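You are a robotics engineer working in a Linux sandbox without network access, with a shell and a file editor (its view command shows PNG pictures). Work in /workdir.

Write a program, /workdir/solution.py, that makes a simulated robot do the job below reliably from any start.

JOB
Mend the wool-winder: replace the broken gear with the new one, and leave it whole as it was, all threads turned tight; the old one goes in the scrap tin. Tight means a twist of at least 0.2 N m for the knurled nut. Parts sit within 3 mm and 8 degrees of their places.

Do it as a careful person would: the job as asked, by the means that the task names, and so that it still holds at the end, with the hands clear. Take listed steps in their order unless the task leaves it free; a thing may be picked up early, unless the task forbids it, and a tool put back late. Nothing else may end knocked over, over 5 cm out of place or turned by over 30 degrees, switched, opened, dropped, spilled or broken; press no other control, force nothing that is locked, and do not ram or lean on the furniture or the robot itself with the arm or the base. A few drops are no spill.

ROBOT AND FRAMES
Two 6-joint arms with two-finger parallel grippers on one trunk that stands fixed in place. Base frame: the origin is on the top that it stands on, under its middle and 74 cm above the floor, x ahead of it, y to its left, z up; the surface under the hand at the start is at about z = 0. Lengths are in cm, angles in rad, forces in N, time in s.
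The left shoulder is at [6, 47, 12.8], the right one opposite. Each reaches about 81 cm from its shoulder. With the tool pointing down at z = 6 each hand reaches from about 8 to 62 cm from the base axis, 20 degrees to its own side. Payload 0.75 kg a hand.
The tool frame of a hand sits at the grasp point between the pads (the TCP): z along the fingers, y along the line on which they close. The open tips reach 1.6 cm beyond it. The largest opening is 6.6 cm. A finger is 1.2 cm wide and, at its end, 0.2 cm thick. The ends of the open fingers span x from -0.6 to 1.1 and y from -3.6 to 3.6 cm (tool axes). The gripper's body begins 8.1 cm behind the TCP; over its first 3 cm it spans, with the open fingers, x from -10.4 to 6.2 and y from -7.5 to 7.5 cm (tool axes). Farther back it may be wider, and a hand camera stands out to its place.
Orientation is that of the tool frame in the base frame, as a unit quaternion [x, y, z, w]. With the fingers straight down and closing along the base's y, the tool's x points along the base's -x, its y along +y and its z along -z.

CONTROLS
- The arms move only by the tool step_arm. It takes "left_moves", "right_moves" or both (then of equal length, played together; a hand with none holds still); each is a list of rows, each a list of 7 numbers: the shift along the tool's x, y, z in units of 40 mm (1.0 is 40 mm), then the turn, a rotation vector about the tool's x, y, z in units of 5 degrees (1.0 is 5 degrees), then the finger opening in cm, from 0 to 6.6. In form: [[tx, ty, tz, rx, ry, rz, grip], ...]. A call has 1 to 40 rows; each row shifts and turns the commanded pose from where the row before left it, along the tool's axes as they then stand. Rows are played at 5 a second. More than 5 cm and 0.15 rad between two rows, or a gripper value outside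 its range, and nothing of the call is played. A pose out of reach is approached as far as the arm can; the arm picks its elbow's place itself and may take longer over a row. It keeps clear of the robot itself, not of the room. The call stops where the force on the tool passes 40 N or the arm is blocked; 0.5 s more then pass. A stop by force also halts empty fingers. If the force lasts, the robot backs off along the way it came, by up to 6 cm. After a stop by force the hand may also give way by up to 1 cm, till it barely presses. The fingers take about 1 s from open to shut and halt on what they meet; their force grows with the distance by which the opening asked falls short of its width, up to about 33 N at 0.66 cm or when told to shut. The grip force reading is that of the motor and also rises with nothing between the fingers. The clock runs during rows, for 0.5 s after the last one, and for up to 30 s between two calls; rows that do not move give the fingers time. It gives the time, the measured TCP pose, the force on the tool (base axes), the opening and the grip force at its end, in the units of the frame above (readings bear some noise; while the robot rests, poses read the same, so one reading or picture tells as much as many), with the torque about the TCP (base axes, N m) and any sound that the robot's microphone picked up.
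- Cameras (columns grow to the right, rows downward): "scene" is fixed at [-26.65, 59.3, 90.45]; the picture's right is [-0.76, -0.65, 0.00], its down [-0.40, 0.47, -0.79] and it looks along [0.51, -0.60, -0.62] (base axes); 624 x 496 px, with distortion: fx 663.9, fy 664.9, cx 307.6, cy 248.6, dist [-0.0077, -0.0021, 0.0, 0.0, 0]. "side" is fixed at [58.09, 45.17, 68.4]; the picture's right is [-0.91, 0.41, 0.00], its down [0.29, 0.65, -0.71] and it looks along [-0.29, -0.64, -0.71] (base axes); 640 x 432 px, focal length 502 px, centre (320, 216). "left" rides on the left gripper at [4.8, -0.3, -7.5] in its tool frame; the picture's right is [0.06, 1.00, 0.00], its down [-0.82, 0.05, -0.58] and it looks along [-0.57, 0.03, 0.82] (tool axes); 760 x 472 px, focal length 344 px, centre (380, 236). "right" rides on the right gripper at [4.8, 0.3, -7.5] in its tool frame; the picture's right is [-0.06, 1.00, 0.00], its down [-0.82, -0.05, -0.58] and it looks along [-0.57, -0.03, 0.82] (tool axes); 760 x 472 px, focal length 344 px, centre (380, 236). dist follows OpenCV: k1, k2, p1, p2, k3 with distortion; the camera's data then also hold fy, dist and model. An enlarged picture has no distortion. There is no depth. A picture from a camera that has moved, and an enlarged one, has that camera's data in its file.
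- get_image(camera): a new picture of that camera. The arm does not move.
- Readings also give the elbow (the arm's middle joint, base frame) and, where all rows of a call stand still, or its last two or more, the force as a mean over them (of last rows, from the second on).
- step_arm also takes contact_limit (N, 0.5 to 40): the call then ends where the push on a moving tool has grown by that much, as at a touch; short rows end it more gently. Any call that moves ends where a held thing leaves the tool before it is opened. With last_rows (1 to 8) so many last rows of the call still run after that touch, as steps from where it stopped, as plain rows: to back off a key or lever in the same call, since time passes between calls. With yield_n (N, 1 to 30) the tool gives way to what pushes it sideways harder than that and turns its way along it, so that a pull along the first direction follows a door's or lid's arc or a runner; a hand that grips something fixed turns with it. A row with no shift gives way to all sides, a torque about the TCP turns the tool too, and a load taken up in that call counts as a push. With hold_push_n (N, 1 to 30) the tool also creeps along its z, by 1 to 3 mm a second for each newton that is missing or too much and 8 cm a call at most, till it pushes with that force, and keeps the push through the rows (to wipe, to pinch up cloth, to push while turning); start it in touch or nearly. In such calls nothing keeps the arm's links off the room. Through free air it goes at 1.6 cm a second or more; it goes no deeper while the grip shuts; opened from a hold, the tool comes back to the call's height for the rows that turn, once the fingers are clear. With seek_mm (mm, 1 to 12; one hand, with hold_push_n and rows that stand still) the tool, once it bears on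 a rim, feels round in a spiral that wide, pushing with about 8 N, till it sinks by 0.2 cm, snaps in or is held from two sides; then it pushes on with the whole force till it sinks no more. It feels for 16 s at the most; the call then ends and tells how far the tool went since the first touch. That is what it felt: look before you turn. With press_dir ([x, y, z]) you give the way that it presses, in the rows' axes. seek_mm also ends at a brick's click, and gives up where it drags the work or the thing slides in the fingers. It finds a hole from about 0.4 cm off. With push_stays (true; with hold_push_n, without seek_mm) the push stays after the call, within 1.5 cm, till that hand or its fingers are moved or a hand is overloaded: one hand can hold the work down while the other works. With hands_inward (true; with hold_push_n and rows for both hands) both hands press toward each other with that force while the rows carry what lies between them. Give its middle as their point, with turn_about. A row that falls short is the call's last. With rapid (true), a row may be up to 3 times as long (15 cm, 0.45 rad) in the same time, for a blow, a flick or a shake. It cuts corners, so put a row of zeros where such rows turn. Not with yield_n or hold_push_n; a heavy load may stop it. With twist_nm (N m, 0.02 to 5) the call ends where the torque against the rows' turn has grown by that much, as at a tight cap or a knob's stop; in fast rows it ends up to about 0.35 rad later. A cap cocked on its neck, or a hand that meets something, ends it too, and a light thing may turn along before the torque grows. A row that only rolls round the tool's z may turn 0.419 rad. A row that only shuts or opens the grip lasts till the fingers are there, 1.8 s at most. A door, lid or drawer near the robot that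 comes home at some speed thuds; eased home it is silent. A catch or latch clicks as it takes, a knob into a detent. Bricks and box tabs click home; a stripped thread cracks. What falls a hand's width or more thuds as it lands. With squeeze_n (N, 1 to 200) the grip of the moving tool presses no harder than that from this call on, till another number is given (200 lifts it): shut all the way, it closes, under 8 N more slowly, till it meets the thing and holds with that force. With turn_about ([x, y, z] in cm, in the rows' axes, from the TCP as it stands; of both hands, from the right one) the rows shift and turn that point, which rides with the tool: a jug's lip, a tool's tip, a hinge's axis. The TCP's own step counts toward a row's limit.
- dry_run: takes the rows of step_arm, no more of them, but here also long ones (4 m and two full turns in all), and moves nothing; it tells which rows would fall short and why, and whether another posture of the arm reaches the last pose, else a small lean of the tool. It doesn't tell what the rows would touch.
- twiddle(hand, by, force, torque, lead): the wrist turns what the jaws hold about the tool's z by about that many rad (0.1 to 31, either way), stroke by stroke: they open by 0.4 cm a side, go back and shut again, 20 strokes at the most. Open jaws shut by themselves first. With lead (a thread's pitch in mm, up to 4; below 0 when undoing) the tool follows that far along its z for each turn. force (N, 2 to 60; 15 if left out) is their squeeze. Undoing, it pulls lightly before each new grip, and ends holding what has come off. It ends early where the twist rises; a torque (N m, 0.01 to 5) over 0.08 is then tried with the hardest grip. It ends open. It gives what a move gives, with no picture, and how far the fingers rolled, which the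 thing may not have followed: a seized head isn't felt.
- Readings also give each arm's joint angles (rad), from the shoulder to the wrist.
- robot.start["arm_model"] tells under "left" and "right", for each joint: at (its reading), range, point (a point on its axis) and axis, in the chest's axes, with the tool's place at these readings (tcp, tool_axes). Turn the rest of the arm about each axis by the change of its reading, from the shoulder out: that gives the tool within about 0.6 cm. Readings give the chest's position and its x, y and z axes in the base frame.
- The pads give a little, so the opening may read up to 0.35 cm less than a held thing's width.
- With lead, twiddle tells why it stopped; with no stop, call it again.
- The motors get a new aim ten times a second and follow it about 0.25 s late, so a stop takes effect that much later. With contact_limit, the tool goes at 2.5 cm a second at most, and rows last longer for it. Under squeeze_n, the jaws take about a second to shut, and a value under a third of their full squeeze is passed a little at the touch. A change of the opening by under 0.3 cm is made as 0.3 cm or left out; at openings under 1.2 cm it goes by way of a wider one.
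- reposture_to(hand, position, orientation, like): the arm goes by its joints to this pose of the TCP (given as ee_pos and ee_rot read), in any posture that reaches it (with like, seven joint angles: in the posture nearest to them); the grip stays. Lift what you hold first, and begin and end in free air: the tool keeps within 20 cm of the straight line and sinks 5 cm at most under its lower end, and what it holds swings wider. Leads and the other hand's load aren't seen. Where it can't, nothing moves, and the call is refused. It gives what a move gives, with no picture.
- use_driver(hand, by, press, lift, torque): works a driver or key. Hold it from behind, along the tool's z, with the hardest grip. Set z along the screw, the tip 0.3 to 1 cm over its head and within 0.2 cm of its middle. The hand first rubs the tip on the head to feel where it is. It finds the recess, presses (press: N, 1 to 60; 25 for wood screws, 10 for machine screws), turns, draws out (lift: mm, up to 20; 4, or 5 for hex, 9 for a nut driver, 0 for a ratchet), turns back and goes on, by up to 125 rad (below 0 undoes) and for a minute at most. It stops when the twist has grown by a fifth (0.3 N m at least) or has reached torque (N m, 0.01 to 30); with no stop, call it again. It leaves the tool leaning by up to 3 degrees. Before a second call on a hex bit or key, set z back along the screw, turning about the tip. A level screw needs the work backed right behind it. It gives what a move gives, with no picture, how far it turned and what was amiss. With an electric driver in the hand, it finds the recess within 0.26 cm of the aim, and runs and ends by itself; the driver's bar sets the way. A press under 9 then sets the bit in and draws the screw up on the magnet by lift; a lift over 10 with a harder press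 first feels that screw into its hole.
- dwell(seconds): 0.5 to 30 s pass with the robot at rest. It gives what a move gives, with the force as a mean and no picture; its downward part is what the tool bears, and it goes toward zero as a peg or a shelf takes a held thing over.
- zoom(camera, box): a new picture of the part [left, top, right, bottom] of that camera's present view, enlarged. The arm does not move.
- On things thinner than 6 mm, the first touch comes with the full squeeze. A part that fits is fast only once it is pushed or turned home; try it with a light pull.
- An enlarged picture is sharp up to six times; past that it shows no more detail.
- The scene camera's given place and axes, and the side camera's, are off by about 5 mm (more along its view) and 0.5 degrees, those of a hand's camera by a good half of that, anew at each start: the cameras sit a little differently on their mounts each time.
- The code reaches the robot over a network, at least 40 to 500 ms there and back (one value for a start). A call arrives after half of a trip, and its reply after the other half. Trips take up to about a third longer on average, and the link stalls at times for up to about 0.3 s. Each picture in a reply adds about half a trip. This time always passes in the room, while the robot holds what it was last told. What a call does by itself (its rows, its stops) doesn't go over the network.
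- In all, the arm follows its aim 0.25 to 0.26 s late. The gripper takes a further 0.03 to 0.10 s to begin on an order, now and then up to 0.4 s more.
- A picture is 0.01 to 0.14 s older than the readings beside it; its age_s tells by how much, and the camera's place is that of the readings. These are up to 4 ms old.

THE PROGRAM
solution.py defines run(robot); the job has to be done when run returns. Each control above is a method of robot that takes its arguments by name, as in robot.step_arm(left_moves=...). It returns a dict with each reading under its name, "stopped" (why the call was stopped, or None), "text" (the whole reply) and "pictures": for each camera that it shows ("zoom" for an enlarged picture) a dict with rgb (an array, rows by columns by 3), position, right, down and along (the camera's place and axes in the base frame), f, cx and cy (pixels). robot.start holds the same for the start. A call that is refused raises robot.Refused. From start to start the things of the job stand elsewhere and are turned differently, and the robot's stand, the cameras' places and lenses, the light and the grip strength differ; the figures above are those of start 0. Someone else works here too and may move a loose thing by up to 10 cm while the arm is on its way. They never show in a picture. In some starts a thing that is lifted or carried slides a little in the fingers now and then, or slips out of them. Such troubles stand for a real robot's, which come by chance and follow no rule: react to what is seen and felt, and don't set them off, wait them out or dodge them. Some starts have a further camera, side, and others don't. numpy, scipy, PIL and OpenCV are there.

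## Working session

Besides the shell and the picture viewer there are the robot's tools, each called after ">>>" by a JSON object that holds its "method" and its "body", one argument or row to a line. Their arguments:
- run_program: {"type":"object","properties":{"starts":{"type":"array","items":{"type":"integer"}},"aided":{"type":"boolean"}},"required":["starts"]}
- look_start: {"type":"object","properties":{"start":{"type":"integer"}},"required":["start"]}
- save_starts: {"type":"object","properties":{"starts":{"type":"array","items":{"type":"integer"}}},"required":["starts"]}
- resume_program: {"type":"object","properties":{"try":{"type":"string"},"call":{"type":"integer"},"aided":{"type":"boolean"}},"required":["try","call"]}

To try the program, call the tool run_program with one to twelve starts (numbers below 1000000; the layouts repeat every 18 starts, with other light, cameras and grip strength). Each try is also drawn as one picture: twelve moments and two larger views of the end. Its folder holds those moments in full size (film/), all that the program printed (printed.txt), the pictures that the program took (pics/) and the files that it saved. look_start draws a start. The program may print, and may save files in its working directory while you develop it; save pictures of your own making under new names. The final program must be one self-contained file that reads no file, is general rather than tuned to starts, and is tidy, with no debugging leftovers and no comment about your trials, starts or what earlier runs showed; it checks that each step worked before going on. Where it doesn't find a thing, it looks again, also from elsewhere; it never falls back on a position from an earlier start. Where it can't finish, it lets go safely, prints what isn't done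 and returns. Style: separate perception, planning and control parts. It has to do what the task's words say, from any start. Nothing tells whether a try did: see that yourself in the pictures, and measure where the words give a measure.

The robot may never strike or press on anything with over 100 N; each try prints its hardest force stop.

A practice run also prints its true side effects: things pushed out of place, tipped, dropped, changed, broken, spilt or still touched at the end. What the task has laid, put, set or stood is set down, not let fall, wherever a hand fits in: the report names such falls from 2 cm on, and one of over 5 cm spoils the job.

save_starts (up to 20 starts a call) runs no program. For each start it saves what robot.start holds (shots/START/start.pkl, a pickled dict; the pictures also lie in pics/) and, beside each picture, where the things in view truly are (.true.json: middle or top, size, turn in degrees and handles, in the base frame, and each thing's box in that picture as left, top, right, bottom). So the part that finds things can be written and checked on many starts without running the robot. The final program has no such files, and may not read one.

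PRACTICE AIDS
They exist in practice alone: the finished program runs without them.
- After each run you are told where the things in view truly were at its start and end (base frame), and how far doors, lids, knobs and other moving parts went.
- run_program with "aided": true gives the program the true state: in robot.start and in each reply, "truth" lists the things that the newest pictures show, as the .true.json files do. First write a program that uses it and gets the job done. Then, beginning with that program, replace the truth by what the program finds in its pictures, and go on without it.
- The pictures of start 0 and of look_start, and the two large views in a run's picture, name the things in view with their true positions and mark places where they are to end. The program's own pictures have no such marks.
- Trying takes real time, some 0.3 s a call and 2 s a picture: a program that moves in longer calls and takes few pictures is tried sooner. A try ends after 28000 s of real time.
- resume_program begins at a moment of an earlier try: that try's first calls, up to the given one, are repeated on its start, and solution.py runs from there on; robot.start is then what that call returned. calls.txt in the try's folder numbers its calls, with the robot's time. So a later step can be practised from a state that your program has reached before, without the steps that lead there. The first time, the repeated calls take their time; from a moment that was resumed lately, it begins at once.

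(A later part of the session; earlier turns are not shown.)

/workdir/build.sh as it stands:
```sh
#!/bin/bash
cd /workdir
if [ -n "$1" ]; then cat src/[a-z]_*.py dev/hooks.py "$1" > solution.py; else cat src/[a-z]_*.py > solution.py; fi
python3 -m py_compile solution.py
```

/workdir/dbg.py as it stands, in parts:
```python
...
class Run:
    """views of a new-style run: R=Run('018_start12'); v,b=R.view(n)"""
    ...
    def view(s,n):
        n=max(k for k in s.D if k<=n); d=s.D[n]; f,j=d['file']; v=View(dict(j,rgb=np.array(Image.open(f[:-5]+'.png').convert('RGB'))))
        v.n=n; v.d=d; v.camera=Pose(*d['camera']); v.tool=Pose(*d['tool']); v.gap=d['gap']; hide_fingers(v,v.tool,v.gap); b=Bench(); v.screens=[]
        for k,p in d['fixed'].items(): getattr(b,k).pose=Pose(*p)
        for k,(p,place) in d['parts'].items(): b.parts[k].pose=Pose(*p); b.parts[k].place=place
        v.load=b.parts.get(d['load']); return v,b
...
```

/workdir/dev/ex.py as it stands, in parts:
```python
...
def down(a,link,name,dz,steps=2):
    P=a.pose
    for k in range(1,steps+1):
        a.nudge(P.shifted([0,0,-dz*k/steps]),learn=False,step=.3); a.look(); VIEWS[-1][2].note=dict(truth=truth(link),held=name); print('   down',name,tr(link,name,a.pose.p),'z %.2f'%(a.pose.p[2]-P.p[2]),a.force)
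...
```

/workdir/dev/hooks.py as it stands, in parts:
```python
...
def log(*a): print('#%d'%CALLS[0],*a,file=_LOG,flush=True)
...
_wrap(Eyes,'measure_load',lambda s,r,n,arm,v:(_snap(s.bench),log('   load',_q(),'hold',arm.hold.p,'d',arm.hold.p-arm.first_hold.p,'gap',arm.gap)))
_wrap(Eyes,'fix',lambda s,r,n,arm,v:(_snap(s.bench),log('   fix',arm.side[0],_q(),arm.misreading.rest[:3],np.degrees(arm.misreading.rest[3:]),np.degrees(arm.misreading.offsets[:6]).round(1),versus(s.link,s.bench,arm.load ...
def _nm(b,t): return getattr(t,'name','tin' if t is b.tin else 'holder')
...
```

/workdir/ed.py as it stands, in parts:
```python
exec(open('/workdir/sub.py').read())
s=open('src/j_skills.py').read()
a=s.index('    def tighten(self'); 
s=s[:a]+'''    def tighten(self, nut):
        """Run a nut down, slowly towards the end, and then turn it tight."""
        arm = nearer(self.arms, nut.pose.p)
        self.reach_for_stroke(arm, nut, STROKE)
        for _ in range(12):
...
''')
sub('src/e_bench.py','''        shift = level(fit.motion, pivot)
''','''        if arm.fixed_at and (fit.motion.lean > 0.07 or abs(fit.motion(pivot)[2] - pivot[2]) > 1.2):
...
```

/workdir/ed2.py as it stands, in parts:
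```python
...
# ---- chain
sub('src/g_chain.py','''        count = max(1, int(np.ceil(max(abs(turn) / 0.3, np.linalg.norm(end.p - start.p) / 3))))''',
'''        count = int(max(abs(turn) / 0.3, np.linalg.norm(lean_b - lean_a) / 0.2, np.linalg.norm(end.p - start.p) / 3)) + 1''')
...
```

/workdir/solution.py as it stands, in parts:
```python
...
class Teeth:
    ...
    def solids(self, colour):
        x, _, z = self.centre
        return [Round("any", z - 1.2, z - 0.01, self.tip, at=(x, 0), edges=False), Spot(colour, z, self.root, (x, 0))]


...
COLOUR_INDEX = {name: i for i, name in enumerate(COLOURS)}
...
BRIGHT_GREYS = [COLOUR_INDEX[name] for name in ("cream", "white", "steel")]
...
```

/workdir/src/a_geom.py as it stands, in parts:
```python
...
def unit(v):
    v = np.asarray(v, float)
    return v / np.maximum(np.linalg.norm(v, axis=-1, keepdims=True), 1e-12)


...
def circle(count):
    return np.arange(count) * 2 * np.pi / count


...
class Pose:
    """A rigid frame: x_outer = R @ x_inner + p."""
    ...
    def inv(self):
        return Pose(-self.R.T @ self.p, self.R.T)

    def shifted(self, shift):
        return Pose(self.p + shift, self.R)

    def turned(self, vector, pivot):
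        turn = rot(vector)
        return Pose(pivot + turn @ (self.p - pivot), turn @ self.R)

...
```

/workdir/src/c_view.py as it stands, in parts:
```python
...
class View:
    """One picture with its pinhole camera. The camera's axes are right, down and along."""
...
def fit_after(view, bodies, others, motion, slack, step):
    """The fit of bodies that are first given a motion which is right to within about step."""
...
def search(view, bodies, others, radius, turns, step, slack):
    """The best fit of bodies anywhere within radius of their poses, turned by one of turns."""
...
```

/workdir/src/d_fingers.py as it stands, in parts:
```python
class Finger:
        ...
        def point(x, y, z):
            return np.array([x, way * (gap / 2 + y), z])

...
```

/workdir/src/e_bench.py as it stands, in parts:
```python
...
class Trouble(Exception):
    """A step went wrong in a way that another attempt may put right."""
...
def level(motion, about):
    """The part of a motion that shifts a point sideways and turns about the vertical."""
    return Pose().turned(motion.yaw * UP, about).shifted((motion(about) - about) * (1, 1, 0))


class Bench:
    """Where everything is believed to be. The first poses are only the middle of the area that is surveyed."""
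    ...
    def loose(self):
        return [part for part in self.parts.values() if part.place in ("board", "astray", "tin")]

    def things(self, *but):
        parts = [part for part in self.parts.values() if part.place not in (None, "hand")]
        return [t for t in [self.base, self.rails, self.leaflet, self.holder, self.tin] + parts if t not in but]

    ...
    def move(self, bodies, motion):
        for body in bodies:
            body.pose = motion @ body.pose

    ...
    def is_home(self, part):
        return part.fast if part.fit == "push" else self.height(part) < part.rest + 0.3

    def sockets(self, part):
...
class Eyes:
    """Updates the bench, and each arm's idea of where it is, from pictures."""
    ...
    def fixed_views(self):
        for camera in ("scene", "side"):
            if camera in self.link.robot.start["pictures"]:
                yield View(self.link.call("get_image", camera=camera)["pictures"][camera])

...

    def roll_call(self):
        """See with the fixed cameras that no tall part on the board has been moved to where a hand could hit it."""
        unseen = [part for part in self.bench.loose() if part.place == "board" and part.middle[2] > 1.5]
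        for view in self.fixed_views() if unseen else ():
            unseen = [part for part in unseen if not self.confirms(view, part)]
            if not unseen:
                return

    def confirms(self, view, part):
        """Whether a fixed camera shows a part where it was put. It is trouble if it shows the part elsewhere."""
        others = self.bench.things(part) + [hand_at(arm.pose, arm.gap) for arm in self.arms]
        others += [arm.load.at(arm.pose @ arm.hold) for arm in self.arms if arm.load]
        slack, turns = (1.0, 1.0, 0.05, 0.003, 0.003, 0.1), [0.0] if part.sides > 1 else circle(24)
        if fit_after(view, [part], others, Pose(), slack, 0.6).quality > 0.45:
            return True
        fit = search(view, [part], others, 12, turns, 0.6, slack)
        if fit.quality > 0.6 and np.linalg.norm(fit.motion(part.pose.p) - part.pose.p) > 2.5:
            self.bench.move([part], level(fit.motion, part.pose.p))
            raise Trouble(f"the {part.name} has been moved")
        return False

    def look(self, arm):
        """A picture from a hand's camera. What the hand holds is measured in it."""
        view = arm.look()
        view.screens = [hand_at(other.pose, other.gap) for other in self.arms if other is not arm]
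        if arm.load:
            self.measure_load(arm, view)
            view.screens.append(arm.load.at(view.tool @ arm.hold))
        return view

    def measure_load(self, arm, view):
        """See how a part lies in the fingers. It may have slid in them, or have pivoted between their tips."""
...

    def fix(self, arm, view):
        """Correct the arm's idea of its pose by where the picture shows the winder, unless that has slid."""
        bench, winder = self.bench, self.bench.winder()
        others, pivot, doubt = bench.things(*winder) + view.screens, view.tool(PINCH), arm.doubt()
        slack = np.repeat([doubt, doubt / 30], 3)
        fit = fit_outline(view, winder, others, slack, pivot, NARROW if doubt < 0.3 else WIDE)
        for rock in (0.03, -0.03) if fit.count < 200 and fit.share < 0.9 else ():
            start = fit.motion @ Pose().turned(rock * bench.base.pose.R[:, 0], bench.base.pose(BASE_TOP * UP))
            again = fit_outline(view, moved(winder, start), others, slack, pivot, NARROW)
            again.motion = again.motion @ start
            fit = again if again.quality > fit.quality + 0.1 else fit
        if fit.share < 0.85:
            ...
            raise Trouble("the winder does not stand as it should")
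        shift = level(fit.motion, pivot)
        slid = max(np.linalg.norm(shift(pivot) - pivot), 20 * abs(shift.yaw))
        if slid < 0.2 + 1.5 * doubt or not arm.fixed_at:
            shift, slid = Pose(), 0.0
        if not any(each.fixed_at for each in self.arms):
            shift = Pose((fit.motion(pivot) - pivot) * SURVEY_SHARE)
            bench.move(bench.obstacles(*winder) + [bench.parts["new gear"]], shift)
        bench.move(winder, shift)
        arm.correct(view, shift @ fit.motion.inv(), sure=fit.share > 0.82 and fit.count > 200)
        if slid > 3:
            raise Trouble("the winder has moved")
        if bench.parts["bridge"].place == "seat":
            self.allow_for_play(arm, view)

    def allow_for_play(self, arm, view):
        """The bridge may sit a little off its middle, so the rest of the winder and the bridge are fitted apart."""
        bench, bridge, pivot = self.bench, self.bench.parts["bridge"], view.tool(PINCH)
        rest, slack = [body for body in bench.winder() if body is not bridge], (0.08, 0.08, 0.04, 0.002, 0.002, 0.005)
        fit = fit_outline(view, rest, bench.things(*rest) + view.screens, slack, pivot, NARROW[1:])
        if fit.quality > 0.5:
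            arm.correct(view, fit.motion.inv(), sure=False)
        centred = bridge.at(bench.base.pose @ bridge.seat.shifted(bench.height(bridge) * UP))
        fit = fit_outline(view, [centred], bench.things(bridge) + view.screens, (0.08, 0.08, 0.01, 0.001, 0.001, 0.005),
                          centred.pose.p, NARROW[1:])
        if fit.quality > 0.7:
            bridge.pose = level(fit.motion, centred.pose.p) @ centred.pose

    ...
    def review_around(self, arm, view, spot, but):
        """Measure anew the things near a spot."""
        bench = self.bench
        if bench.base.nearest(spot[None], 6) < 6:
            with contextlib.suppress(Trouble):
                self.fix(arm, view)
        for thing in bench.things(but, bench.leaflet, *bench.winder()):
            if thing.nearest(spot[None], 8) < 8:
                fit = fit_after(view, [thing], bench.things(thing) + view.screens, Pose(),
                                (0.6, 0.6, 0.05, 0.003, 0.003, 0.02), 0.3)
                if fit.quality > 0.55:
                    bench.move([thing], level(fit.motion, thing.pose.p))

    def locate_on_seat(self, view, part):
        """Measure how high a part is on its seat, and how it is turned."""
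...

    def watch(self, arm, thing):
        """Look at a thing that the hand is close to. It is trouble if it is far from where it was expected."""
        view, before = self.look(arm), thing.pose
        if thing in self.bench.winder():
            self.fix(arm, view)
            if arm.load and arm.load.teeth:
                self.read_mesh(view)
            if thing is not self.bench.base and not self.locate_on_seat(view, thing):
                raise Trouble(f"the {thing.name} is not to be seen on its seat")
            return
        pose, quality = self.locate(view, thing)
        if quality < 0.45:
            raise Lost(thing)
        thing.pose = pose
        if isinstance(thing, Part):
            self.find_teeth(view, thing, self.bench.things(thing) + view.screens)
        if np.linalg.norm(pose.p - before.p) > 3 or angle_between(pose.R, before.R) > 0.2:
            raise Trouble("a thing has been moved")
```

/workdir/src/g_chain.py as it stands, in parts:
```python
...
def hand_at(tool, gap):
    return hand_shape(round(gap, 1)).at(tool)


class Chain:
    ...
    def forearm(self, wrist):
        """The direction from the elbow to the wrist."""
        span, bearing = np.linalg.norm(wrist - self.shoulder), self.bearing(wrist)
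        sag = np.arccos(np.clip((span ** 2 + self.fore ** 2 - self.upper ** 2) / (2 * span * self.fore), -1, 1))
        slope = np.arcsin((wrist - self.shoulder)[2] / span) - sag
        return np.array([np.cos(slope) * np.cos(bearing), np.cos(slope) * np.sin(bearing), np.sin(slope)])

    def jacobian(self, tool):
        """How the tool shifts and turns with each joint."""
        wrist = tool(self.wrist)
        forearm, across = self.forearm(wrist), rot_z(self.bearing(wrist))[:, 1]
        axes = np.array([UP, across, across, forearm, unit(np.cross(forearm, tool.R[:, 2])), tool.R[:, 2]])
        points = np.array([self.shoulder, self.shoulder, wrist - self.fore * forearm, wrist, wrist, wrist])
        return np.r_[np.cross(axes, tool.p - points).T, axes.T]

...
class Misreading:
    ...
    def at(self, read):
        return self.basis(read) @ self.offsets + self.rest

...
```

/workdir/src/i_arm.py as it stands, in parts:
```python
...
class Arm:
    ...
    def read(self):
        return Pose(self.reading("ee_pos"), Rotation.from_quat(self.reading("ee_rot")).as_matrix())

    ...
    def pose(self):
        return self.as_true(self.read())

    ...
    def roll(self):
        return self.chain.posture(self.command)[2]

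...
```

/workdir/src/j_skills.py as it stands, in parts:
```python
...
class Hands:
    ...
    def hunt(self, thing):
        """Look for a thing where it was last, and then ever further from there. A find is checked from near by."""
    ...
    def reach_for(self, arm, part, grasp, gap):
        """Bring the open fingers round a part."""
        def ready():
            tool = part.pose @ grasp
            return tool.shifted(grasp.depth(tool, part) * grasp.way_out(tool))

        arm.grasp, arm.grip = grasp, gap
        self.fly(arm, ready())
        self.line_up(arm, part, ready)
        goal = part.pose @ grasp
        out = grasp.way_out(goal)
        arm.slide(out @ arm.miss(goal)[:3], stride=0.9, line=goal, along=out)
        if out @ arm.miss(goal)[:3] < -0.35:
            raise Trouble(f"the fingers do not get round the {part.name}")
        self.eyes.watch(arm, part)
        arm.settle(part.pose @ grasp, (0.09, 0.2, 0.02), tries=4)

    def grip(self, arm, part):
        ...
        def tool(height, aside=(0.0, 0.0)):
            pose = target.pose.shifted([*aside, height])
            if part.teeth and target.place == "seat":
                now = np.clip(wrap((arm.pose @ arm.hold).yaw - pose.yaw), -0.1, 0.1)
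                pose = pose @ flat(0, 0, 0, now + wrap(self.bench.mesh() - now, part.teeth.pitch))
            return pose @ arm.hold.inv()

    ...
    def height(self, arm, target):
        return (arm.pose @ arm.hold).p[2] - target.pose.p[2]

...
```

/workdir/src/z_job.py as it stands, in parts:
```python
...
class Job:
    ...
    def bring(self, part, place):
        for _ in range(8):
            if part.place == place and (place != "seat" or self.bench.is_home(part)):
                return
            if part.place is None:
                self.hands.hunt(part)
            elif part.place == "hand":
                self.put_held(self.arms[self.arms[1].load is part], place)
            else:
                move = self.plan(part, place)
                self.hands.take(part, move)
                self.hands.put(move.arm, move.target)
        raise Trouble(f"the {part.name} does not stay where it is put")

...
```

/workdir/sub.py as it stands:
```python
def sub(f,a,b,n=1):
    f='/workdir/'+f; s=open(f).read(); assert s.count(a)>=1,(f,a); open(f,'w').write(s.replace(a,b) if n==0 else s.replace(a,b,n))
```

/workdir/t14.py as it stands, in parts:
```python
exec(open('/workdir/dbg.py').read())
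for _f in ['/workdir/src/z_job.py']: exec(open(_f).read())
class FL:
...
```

View /tmp/a.png

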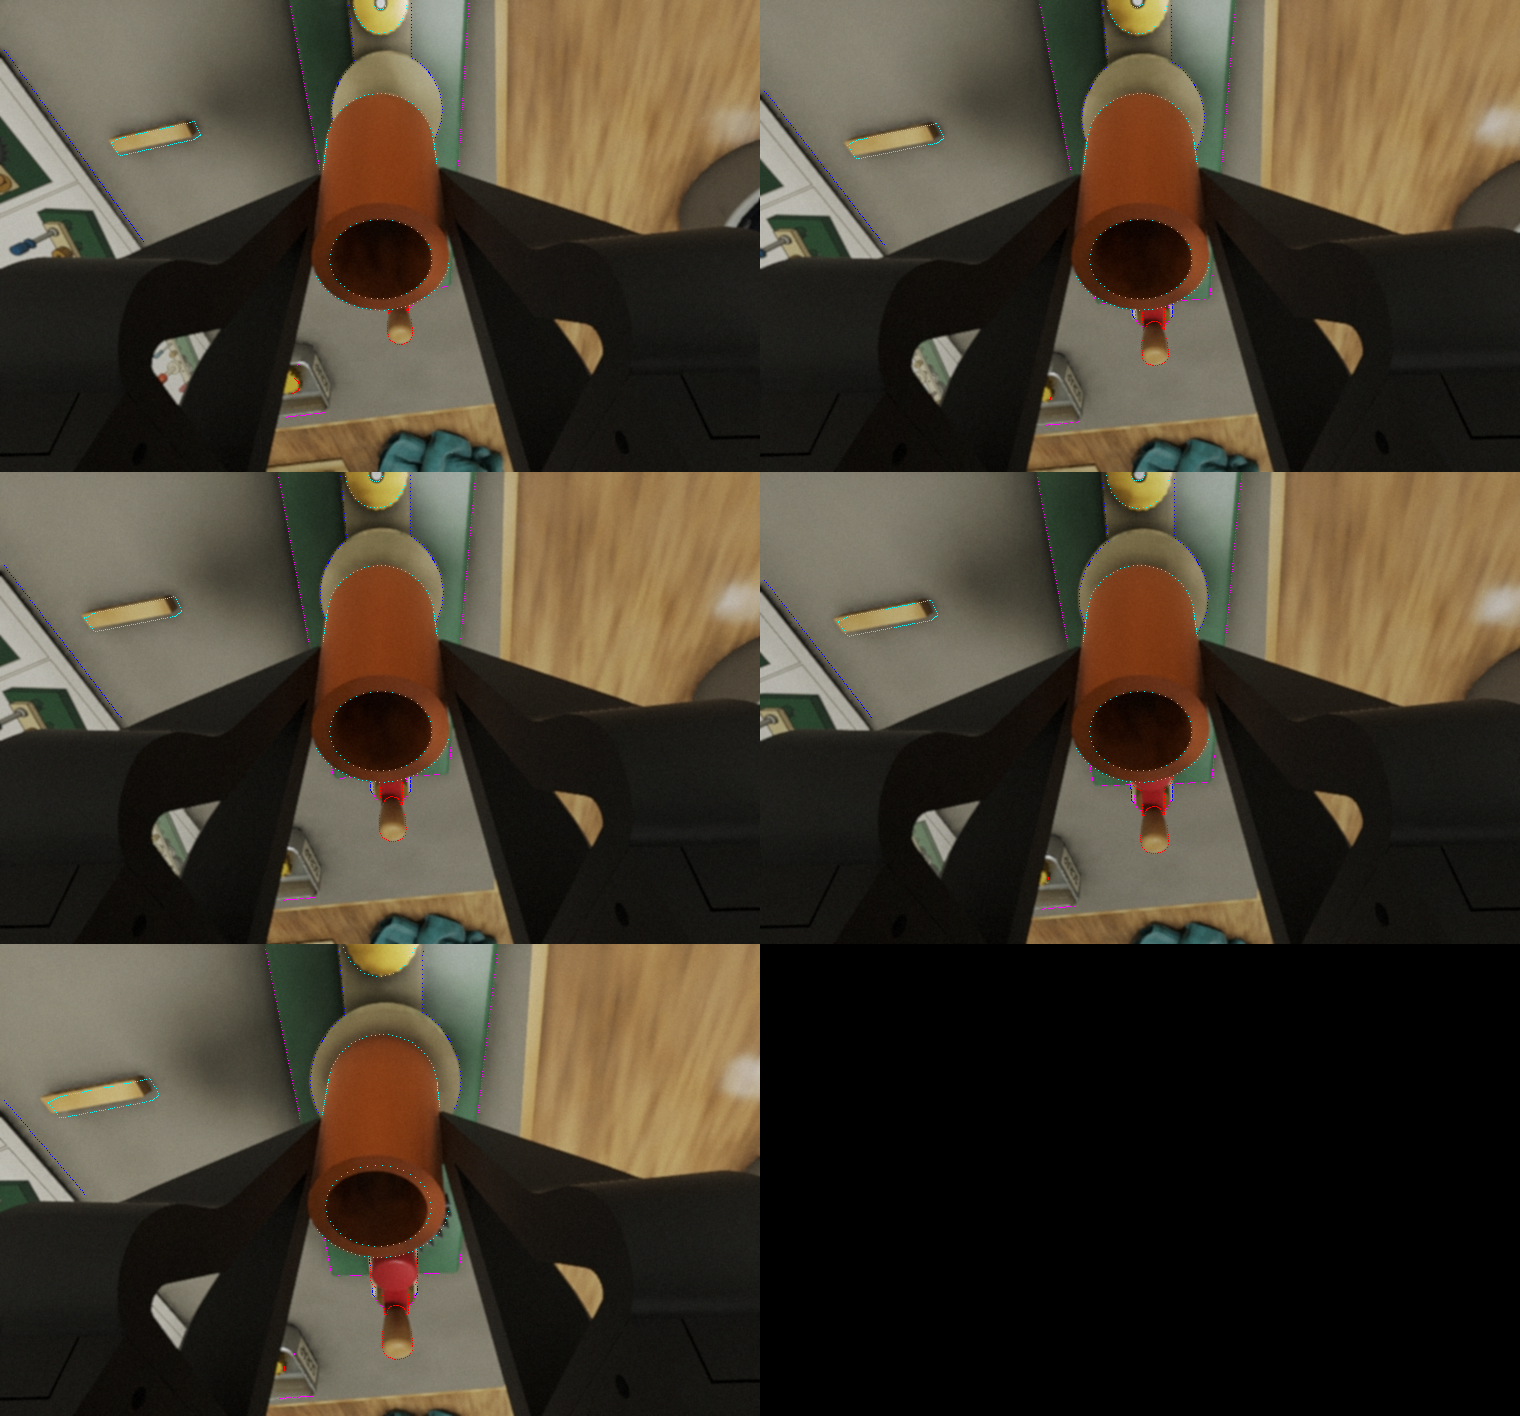

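```bash
cd /workdir && cat > ed_a.py <<'E'
exec(open('/workdir/sub.py').read())
f='src/e_bench.py'
sub(f,'''    def fix(self, arm, view):
        """Correct the arm's idea of its pose by where the picture shows the winder, unless that has slid."""
        bench, winder = self.bench, self.bench.winder()
''','''    def fix(self, arm, view, but=None):
        """Correct the arm's idea of its pose by where the picture shows the winder, unless that has slid.

        but is a part of the winder that has not been measured yet, and so is no landmark.
        """
        bench, winder = self.bench, [body for body in self.bench.winder() if body is not but]
''')
sub(f,'''        bench.move(winder, shift)
''','''        bench.move(bench.winder(), shift)
''')
sub(f,'''            self.allow_for_play(arm, view)

    def allow_for_play(self, arm, view):
''','''            self.allow_for_play(arm, view, winder)

    def allow_for_play(self, arm, view, winder):
''')
sub(f,'''[body for body in bench.winder() if body is not bridge], (0.08''','''[body for body in winder if body is not bridge], (0.08''')
sub(f,'''    def watch(self, arm, thing):
''','''    def watch(self, arm, thing, just_put=False):
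''')
sub(f,'''            self.fix(arm, view)
            if arm.load and arm.load.teeth:''','''            self.fix(arm, view, but=thing if just_put else None)
            if arm.load and arm.load.teeth:''')
sub('src/j_skills.py','''            self.eyes.watch(arm, part)
        else:
            self.hunt(part)''','''            self.eyes.watch(arm, part, just_put=True)
        else:
            self.hunt(part)''')
E
python3 ed_a.py; cat > t16.py <<'E'
exec(open('/workdir/dbg.py').read())
import re,collections
class A:
    load=None; fixed_at=Pose()
    def doubt(s): return .27
    def correct(s,v,m,sure): v.camera,v.tool=m@v.camera,m@v.tool
S=collections.defaultdict(list); rng=np.random.default_rng(0)
for d in sorted(glob.glob('runs/038_*')+glob.glob('runs/045_*')):
    R=Run(d.split('/')[1]); step=None; rel=False
    for l in open(d+'/log.txt'):
        if 'STEP (' in l: step=eval(l.split('STEP ')[1])
        if ' release' in l: rel=True
        m=re.search(r'#(\d+) +on_seat (.*?) (True|False) (\[.*?\]) h (\S+)',l)
        if m and rel and step[1] in('seat','checked'):
            rel=False; n=int(m[1]); out=[]; pert=rng.normal(size=12)
            for but in (0,1):
                v,b=R.view(n); p=b.parts[m[2]]; a=A(); E=Eyes(None,[a],b)
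                M=Pose().turned(pert[:3]*.003,v.tool.p).shifted(pert[3:6]*.07); a.correct(v,M,0)
                try: E.fix(a,v,p if but else None); ok=E.locate_on_seat(v,p)
                except Trouble as t: ok=False; print(t)
                out.append(b.height(p) if ok else 9)
            S[m[2]].append([float(m[5])]+out)
        elif ' take ' in l: rel=False
for k,x in S.items():
    x=np.array(x); print(k,len(x),'mean',x.mean(0),'sd',x.std(0),'max',x.max(0),'min',x.min(0))
E
python3 t16.py
```

```text
new gear 14 mean [0.02 0.01 0.01] sd [0.03 0.03 0.03] max [0.07 0.07 0.07] min [-0.02 -0.03 -0.03]
bridge 14 mean [0.01 0.   0.  ] sd [0.03 0.03 0.03] max [0.06 0.06 0.06] min [-0.03 -0.04 -0.04]
crank's nut 14 mean [0.63 0.63 0.62] sd [0.04 0.04 0.03] max [0.68 0.68 0.68] min [0.55 0.54 0.55]
guide's nut 14 mean [0.61 0.62 0.61] sd [0.03 0.03 0.03] max [0.66 0.66 0.66] min [0.56 0.55 0.54]
guide 14 mean [0.11 0.11 0.12] sd [0.06 0.06 0.05] max [0.22 0.23 0.22] min [ 0.   -0.    0.05]
crank 14 mean [0.03 0.03 0.04] sd [0.06 0.06 0.06] max [0.12 0.13 0.13] min [-0.14 -0.14 -0.14]
turntable 14 mean [0.07 0.07 0.08] sd [0.03 0.03 0.04] max [0.15 0.16 0.21] min [0.03 0.03 0.03]
cone 17 mean [0.08 0.09 0.04] sd [0.1  0.12 0.05] max [0.33 0.39 0.14] min [-0.06 -0.08 -0.1 ]
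```

```bash
cd /workdir && cat > ed_b.py <<'E'
exec(open('/workdir/sub.py').read())
f='src/e_bench.py'
s=open(f).read(); a=s.index('    def roll_call(self):'); b=s.index('    def look(self, arm):')
s=s[:a]+'''    def roll_call(self):
        """See with the fixed cameras that no tall part on the board has been moved to where a hand could hit it."""
        missing = {part: None for part in self.bench.loose() if part.place == "board" and part.middle[2] > 1.5}
        for view in self.fixed_views() if missing else ():
            for part in list(missing):
                motion = self.sighting(view, part)
                missing[part] = missing[part] or motion
                if motion and np.linalg.norm(motion(part.pose.p) - part.pose.p) < 2.5:
                    del missing[part]
            if not missing:
                return
        for part, motion in missing.items():
            if motion:
                self.bench.move([part], level(motion, part.pose.p))
                raise Trouble(f"the {part.name} has been moved")

    def sighting(self, view, part):
        """The motion of a part since it was put down, as a fixed camera shows it; None if it does not show the part.

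        While an arm may hide the part's place, a find elsewhere has to be all the clearer.
        """
        others = self.bench.things(part) + [hand_at(arm.pose, arm.gap) for arm in self.arms]
        others += [arm.load.at(arm.pose @ arm.hold) for arm in self.arms if arm.load]
        slack, turns = (1.0, 1.0, 0.05, 0.003, 0.003, 0.1), [0.0] if part.sides > 1 else circle(24)
        if fit_after(view, [part], others, Pose(), slack, 0.6).quality > 0.45:
            return Pose()
        fit = search(view, [part], others, 12, turns, 0.6, slack)
        hidden = any(arm.chain.hides(arm.pose, view.camera.p, part.pose(part.middle)) for arm in self.arms)
        return fit.motion if fit.quality > (0.75 if hidden else 0.6) else None

'''+s[b:]
open(f,'w').write(s)
sub(f,'''        return part.fast if part.fit == "push" else self.height(part) < part.rest + 0.3
''','''        """Whether a part is all the way down. The taller it is, the less sharply its height is seen."""
        return part.fast if part.fit == "push" else self.height(part) < part.rest + 0.27 + 0.05 * part.middle[2]
''')
sub('src/g_chain.py','''    def jacobian(self, tool):
''','''    def hides(self, tool, eye, point):
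        """Whether the arm comes near the line of sight from an eye to a point."""
        wrist = tool(self.wrist)
        joints = [self.shoulder, wrist - self.fore * self.forearm(wrist), wrist, tool.p]
        bones = np.linspace(joints[:-1], joints[1:], 12).reshape(-1, 3)
        return np.linalg.norm(np.cross(bones - eye, unit(point - eye)), axis=1).min() < 8

    def jacobian(self, tool):
''')
sub('src/z_job.py','''            if part.place == place and (place != "seat" or self.bench.is_home(part)):
                return
''','''            if part.place == place:
                if place != "seat" or self.bench.is_home(part):
                    return
                print(f"The {part.name} is not all the way down.")
''')
E
python3 ed_b.py; cat > t17.py <<'E'
exec(open('/workdir/dbg.py').read())
exec(open('/workdir/src/z_job.py').read())
TRUE={'cone':'winding cone','turntable':'push-on turntable','crank':'push-on crank'}
class A: pass
def load(path):
    class U(pickle.Unpickler):
        def persistent_load(self,k): return None if k=='@link' else globals()[k]
    return U(open(path,'rb')).load()
for d in sorted(sum((glob.glob(f'runs/{p}*') for p in sys.argv[1:]),[])):
    chains=[a.chain for a in load(glob.glob(d+'/state_*.pkl')[0]).arms]; cnt=0
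    for r in pickle.load(open(d+'/roll.pkl','rb')):
        b=Bench(); cnt+=1
        for k,p in r['fixed'].items(): getattr(b,k).pose=Pose(*p)
        for k,(p,place) in r['parts'].items(): b.parts[k].pose=Pose(*p); b.parts[k].place=place
        arms=[]
        for (p,g,l),c in zip(r['hands'],chains):
            a=A(); a.pose=Pose(*p); a.gap=g; a.chain=c; a.load=l and b.parts[l[0]]; a.hold=l and a.pose.inv()@Pose(*l[1]); arms.append(a)
        E=Eyes(None,arms,b); pics=r.get('pics') or {'scene':r['pic']}; E.fixed_views=lambda:(View(p) for p in pics.values())
        off={k:round(float(np.linalg.norm(t['centre']-b.parts[k].pose(b.parts[k].middle))),1) for k in TRUE for t in r['truth'] if t['name']==TRUE[k] and b.parts[k].place=='board'}
        try: E.roll_call(); res=''
        except Trouble as t: res=str(t)
        if res or max(off.values(),default=0)>2: print(d,r['n'],list(pics),res,off)
    print(d,cnt,'roll calls')
E
python3 t17.py 040 041 045
```

```text
runs/040_start104 34 roll calls
runs/040_start114 34 roll calls
runs/041_start114 0 roll calls
runs/045_start202 37 roll calls
runs/045_start213 504 ['scene']  {'cone': 0.4, 'turntable': 0.4, 'crank': 6.1}
runs/045_start213 535 ['scene']  {'cone': 0.4, 'turntable': 6.9, 'crank': 0.8}
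runs/045_start213 548 ['scene']  {'cone': 0.4, 'turntable': 6.9, 'crank': 0.8}
runs/045_start213 583 ['scene']  {'cone': 0.4, 'turntable': 6.9, 'crank': 0.8}
runs/045_start213 600 ['scene'] the turntable has been moved {'cone': 0.4, 'turntable': 6.9, 'crank': 0.8}
runs/045_start213 636 ['scene']  {'cone': 0.4, 'turntable': 6.9, 'crank': 0.8}
runs/045_start213 672 ['scene']  {'cone': 0.4, 'turntable': 6.9, 'crank': 0.8}
runs/045_start213 739 ['scene']  {'cone': 0.4, 'turntable': 6.9, 'crank': 0.8}
runs/045_start213 810 ['scene']  {'cone': 0.4, 'turntable': 6.9, 'crank': 0.8}
runs/045_start213 829 ['scene']  {'cone': 0.4, 'turntable': 6.9, 'crank': 0.8}
runs/045_start213 855 ['scene']  {'cone': 0.4, 'turntable': 6.9, 'crank': 0.8}
runs/045_start213 875 ['scene'] the turntable has been moved {'cone': 0.4, 'turntable': 6.9}
runs/045_start213 39 roll calls
```

```bash
cd /workdir && python3 - <<'E'
exec(open('/workdir/sub.py').read())
f='src/e_bench.py'
sub(f,'''        While an arm may hide the part's place, a find elsewhere has to be all the clearer.
''','''        A pale part is easily mistaken, so while an arm may hide its place a find elsewhere has to be the clearer.
''')
sub(f,'''        return fit.motion if fit.quality > (0.75 if hidden else 0.6) else None
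''','''        pale = COLOUR_INDEX[part.solids[0].colour] in BRIGHT_GREYS
        return fit.motion if fit.count > 40 and fit.quality > (0.75 if hidden and pale else 0.6) else None
''')
E
python3 t17.py 040 045 | grep -v "turntable': 6.9"; sed -i "s/_wrap(Eyes,'fix',lambda s,r,n,arm,v:/_wrap(Eyes,'fix',lambda s,r,n,arm,v,but=None:/" dev/hooks.py; ./build.sh; diff final_043.py solution.py; awk 'length>120' solution.py | wc -l; python3 -m pyflakes solution.py 2>&1 | head; cp -r src src_bak_046
```

```text
runs/040_start104 34 roll calls
runs/040_start114 34 roll calls
runs/045_start202 37 roll calls
runs/045_start213 504 ['scene'] the crank has been moved {'cone': 0.4, 'turntable': 0.4, 'crank': 6.1}
runs/045_start213 39 roll calls
839c839,840
<         return part.fast if part.fit == "push" else self.height(part) < part.rest + 0.3
---
>         """Whether a part is all the way down. The taller it is, the less sharply its height is seen."""
>         return part.fast if part.fit == "push" else self.height(part) < part.rest + 0.27 + 0.05 * part.middle[2]
916,919c917,924
<         unseen = [part for part in self.bench.loose() if part.place == "board" and part.middle[2] > 1.5]
<         for view in self.fixed_views() if unseen else ():
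<             unseen = [part for part in unseen if not self.confirms(view, part)]
<             if not unseen:
---
>         missing = {part: None for part in self.bench.loose() if part.place == "board" and part.middle[2] > 1.5}
>         for view in self.fixed_views() if missing else ():
>             for part in list(missing):
>                 motion = self.sighting(view, part)
>                 missing[part] = missing[part] or motion
>                 if motion and np.linalg.norm(motion(part.pose.p) - part.pose.p) < 2.5:
>                     del missing[part]
>             if not missing:
920a926,929
>         for part, motion in missing.items():
>             if motion:
>                 self.bench.move([part], level(motion, part.pose.p))
>                 raise Trouble(f"the {part.name} has been moved")
922,923c931,935
<     def confirms(self, view, part):
<         """Whether a fixed camera shows a part where it was put. It is trouble if it shows the part elsewhere."""
---
>     def sighting(self, view, part):
>         """The motion of a part since it was put down, as a fixed camera shows it; None if it does not show the part.
> 
>         A pale part is easily mistaken, so while an arm may hide its place a find elsewhere has to be the clearer.
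>         """
928c940
<             return True
---
>             return Pose()
930,933c942,944
<         if fit.quality > 0.6 and np.linalg.norm(fit.motion(part.pose.p) - part.pose.p) > 2.5:
<             self.bench.move([part], level(fit.motion, part.pose.p))
<             raise Trouble(f"the {part.name} has been moved")
<         return False
---
>         hidden = any(arm.chain.hides(arm.pose, view.camera.p, part.pose(part.middle)) for arm in self.arms)
>         pale = COLOUR_INDEX[part.solids[0].colour] in BRIGHT_GREYS
>         return fit.motion if fit.count > 40 and fit.quality > (0.75 if hidden and pale else 0.6) else None
975,977c986,991
<     def fix(self, arm, view):
<         """Correct the arm's idea of its pose by where the picture shows the winder, unless that has slid."""
<         bench, winder = self.bench, self.bench.winder()
---
>     def fix(self, arm, view, but=None):
>         """Correct the arm's idea of its pose by where the picture shows the winder, unless that has slid.
> 
>         but is a part of the winder that has not been measured yet, and so is no landmark.
>         """
>         bench, winder = self.bench, [body for body in self.bench.winder() if body is not but]
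1003c1017
<         bench.move(winder, shift)
---
>         bench.move(bench.winder(), shift)
1008c1022
<             self.allow_for_play(arm, view)
---
>             self.allow_for_play(arm, view, winder)
1010c1024
<     def allow_for_play(self, arm, view):
---
>     def allow_for_play(self, arm, view, winder):
1013c1027
<         rest, slack = [body for body in bench.winder() if body is not bridge], (0.08, 0.08, 0.04, 0.002, 0.002, 0.005)
---
>         rest, slack = [body for body in winder if body is not bridge], (0.08, 0.08, 0.04, 0.002, 0.002, 0.005)
1131c1145
<     def watch(self, arm, thing):
---
>     def watch(self, arm, thing, just_put=False):
1135c1149
<             self.fix(arm, view)
---
>             self.fix(arm, view, but=thing if just_put else None)
1227a1242,1248
>     def hides(self, tool, eye, point):
>         """Whether the arm comes near the line of sight from an eye to a point."""
>         wrist = tool(self.wrist)
>         joints = [self.shoulder, wrist - self.fore * self.forearm(wrist), wrist, tool.p]
>         bones = np.linspace(joints[:-1], joints[1:], 12).reshape(-1, 3)
>         return np.linalg.norm(np.cross(bones - eye, unit(point - eye)), axis=1).min() < 8
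> 
2245c2266
<             self.eyes.watch(arm, part)
---
>             self.eyes.watch(arm, part, just_put=True)
2424,2425c2445,2448
<             if part.place == place and (place != "seat" or self.bench.is_home(part)):
<                 return
---
>             if part.place == place:
>                 if place != "seat" or self.bench.is_home(part):
>                     return
>                 print(f"The {part.name} is not all the way down.")
0
python3.13: No module named pyflakes
```

>>> {"method": "run_program", "body": {
  "starts": [220,231]
}}

```text
start 220: the program ran to its end; ended at 1232 s after 1116 calls; force stops 0; side effects: none; picture: runs/046_start220/film.png
truly, at the start (base frame, cm): winder base middle [29.0, -11.8, 3.5], turned -99.0 degrees; large gear middle [30.1, -4.8, 5.3], turned -99.0 degrees; small gear middle [28.6, -15.0, 5.3], turned -99.0 degrees; new gear middle [28.7, -30.8, 1.5], turned -91.0 degrees; bridge plate middle [29.0, -11.9, 4.6], turned -99.0 degrees; yarn guide middle [27.2, -24.0, 7.3], turned -99.0 degrees; winding cone middle [28.6, -15.0, 11.2], turned -99.0 degrees; knurled nut middle [30.8, 0.0, 5.6], turned -99.0 degrees; knurled nut middle [27.8, -19.8, 5.6], turned -99.0 degrees; push-on crank middle [30.4, -2.8, 8.5], turned -99.0 degrees; push-on turntable middle [28.6, -15.0, 8.7], turned -99.0 degrees; broken gear middle [29.3, -10.8, 3.3], turned -87.0 degrees; scrap tin top [47.0, 13.9, 1.3], turned -91.0 degrees; scrap tin middle [47.0, 13.9, 2.3], turned -91.0 degrees; winder board middle [46.1, -8.6, 1.7], turned -91.0 degrees; winder leaflet middle [62.0, -8.8, 14.2], turned -91.0 degrees
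truly, at the end (base frame, cm): winder base middle [28.6, -11.9, 3.5], turned -99.0 degrees; large gear middle [29.7, -5.0, 5.3], turned -98.0 degrees; small gear middle [28.2, -15.1, 5.3], turned -98.0 degrees; new gear middle [28.8, -10.9, 3.3], turned -20.0 degrees; bridge plate middle [28.7, -12.1, 4.6], turned -99.0 degrees; yarn guide middle [26.9, -24.1, 7.3], turned -99.0 degrees; winding cone middle [28.2, -15.1, 11.2], turned -98.0 degrees; knurled nut middle [30.4, -0.1, 5.6], turned -19.0 degrees; knurled nut middle [27.4, -19.9, 5.6], turned -12.0 degrees; push-on crank middle [30.0, -3.0, 8.5], turned -99.0 degrees; push-on turntable middle [28.2, -15.1, 8.7], turned 83.0 degrees; broken gear middle [46.0, 13.8, 1.9], turned -69.0 degrees; scrap tin top [46.9, 13.9, 1.3], turned -91.0 degrees; small t-shirt middle [31.1, 43.9, 3.2], its own corners (two of the hem, then the upper outer ends) [[23.2, 43.5, 0.1], [30.4, 44.3, 0.1], [36.0, 34.1, 0.1], [25.6, 51.6, 0.1]], the middle of its top edge [39.5, 41.7, 0.5], 20% lying open; salon towel middle [29.1, -62.4, 3.1], its own corners [[24.0, -51.5, 0.3], [31.6, -63.4, 0.3], [25.6, -72.9, 0.3], [33.1, -54.4, 1.2]], 18% lying open; folded t-shirt middle [59.9, 50.5, 3.7], turned -89.0 degrees
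The crank's nut is tight, at 0.39 N m.
The guide's nut is tight, at 0.35 N m.
The winder is mended.

start 231: the program ran to its end; ended at 1277 s after 1039 calls; force stops 0; side effects: none; picture: runs/046_start231/film.png
truly, at the start (base frame, cm): winder base middle [23.1, 0.0, 3.5], turned -92.0 degrees; large gear middle [23.3, 7.1, 5.3], turned -92.0 degrees; small gear middle [23.0, -3.2, 5.3], turned -92.0 degrees; new gear middle [36.5, 2.0, 1.5], turned -175.0 degrees; bridge plate middle [23.1, -0.1, 4.6], turned -92.0 degrees; yarn guide middle [22.7, -12.3, 7.3], turned -92.0 degrees; winding cone middle [23.0, -3.2, 11.2], turned -92.0 degrees; knurled nut middle [23.5, 12.0, 5.6], turned -92.0 degrees; knurled nut middle [22.8, -8.1, 5.6], turned -92.0 degrees; push-on crank middle [23.4, 9.1, 8.5], turned -92.0 degrees; push-on turntable middle [23.0, -3.2, 8.7], turned -92.0 degrees; broken gear middle [23.2, 1.0, 3.3], turned -81.0 degrees; scrap tin top [42.2, 24.8, 1.3], turned -90.0 degrees; scrap tin middle [42.2, 24.8, 2.3], turned -90.0 degrees; winder board middle [41.8, 2.3, 1.7], turned -90.0 degrees; winder leaflet middle [57.7, 2.4, 14.2], turned -90.0 degrees
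truly, at the end (base frame, cm): winder base middle [22.9, -0.3, 3.5], turned -93.0 degrees; large gear middle [23.2, 6.8, 5.3], turned -93.0 degrees; small gear middle [22.7, -3.5, 5.3], turned -98.0 degrees; new gear middle [23.0, 0.8, 3.3], turned 145.0 degrees; bridge plate middle [22.9, -0.4, 4.6], turned -92.0 degrees; yarn guide middle [22.3, -12.6, 7.3], turned -91.0 degrees; winding cone middle [22.8, -3.5, 11.2], turned -107.0 degrees; knurled nut middle [23.4, 11.7, 5.6], turned -34.0 degrees; knurled nut middle [22.5, -8.4, 5.6], turned -36.0 degrees; push-on crank middle [23.3, 8.8, 8.5], turned -92.0 degrees; push-on turntable middle [22.7, -3.5, 8.7], turned -92.0 degrees; broken gear middle [42.7, 25.1, 1.9], turned -22.0 degrees; scrap tin top [42.5, 25.0, 1.3], turned -90.0 degrees; salon towel middle [29.1, -52.4, 3.1], its own corners [[24.0, -41.5, 0.3], [31.6, -53.4, 0.3], [25.6, -62.9, 0.3], [33.1, -44.4, 1.2]], 18% lying open; small t-shirt middle [31.1, 53.9, 3.2], its own corners (two of the hem, then the upper outer ends) [[23.2, 53.5, 0.1], [30.4, 54.3, 0.1], [36.0, 44.1, 0.1], [25.6, 61.6, 0.1]], the middle of its top edge [39.5, 51.7, 0.5], 20% lying open; scrap tin middle [42.5, 25.0, 2.3], turned -90.0 degrees
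The crank's nut is tight, at 0.41 N m.
The guide's nut is tight, at 0.37 N m.
The winder is mended.
```

```bash
cd /workdir && cp solution.py final_046.py
```

```text
(no output)
```

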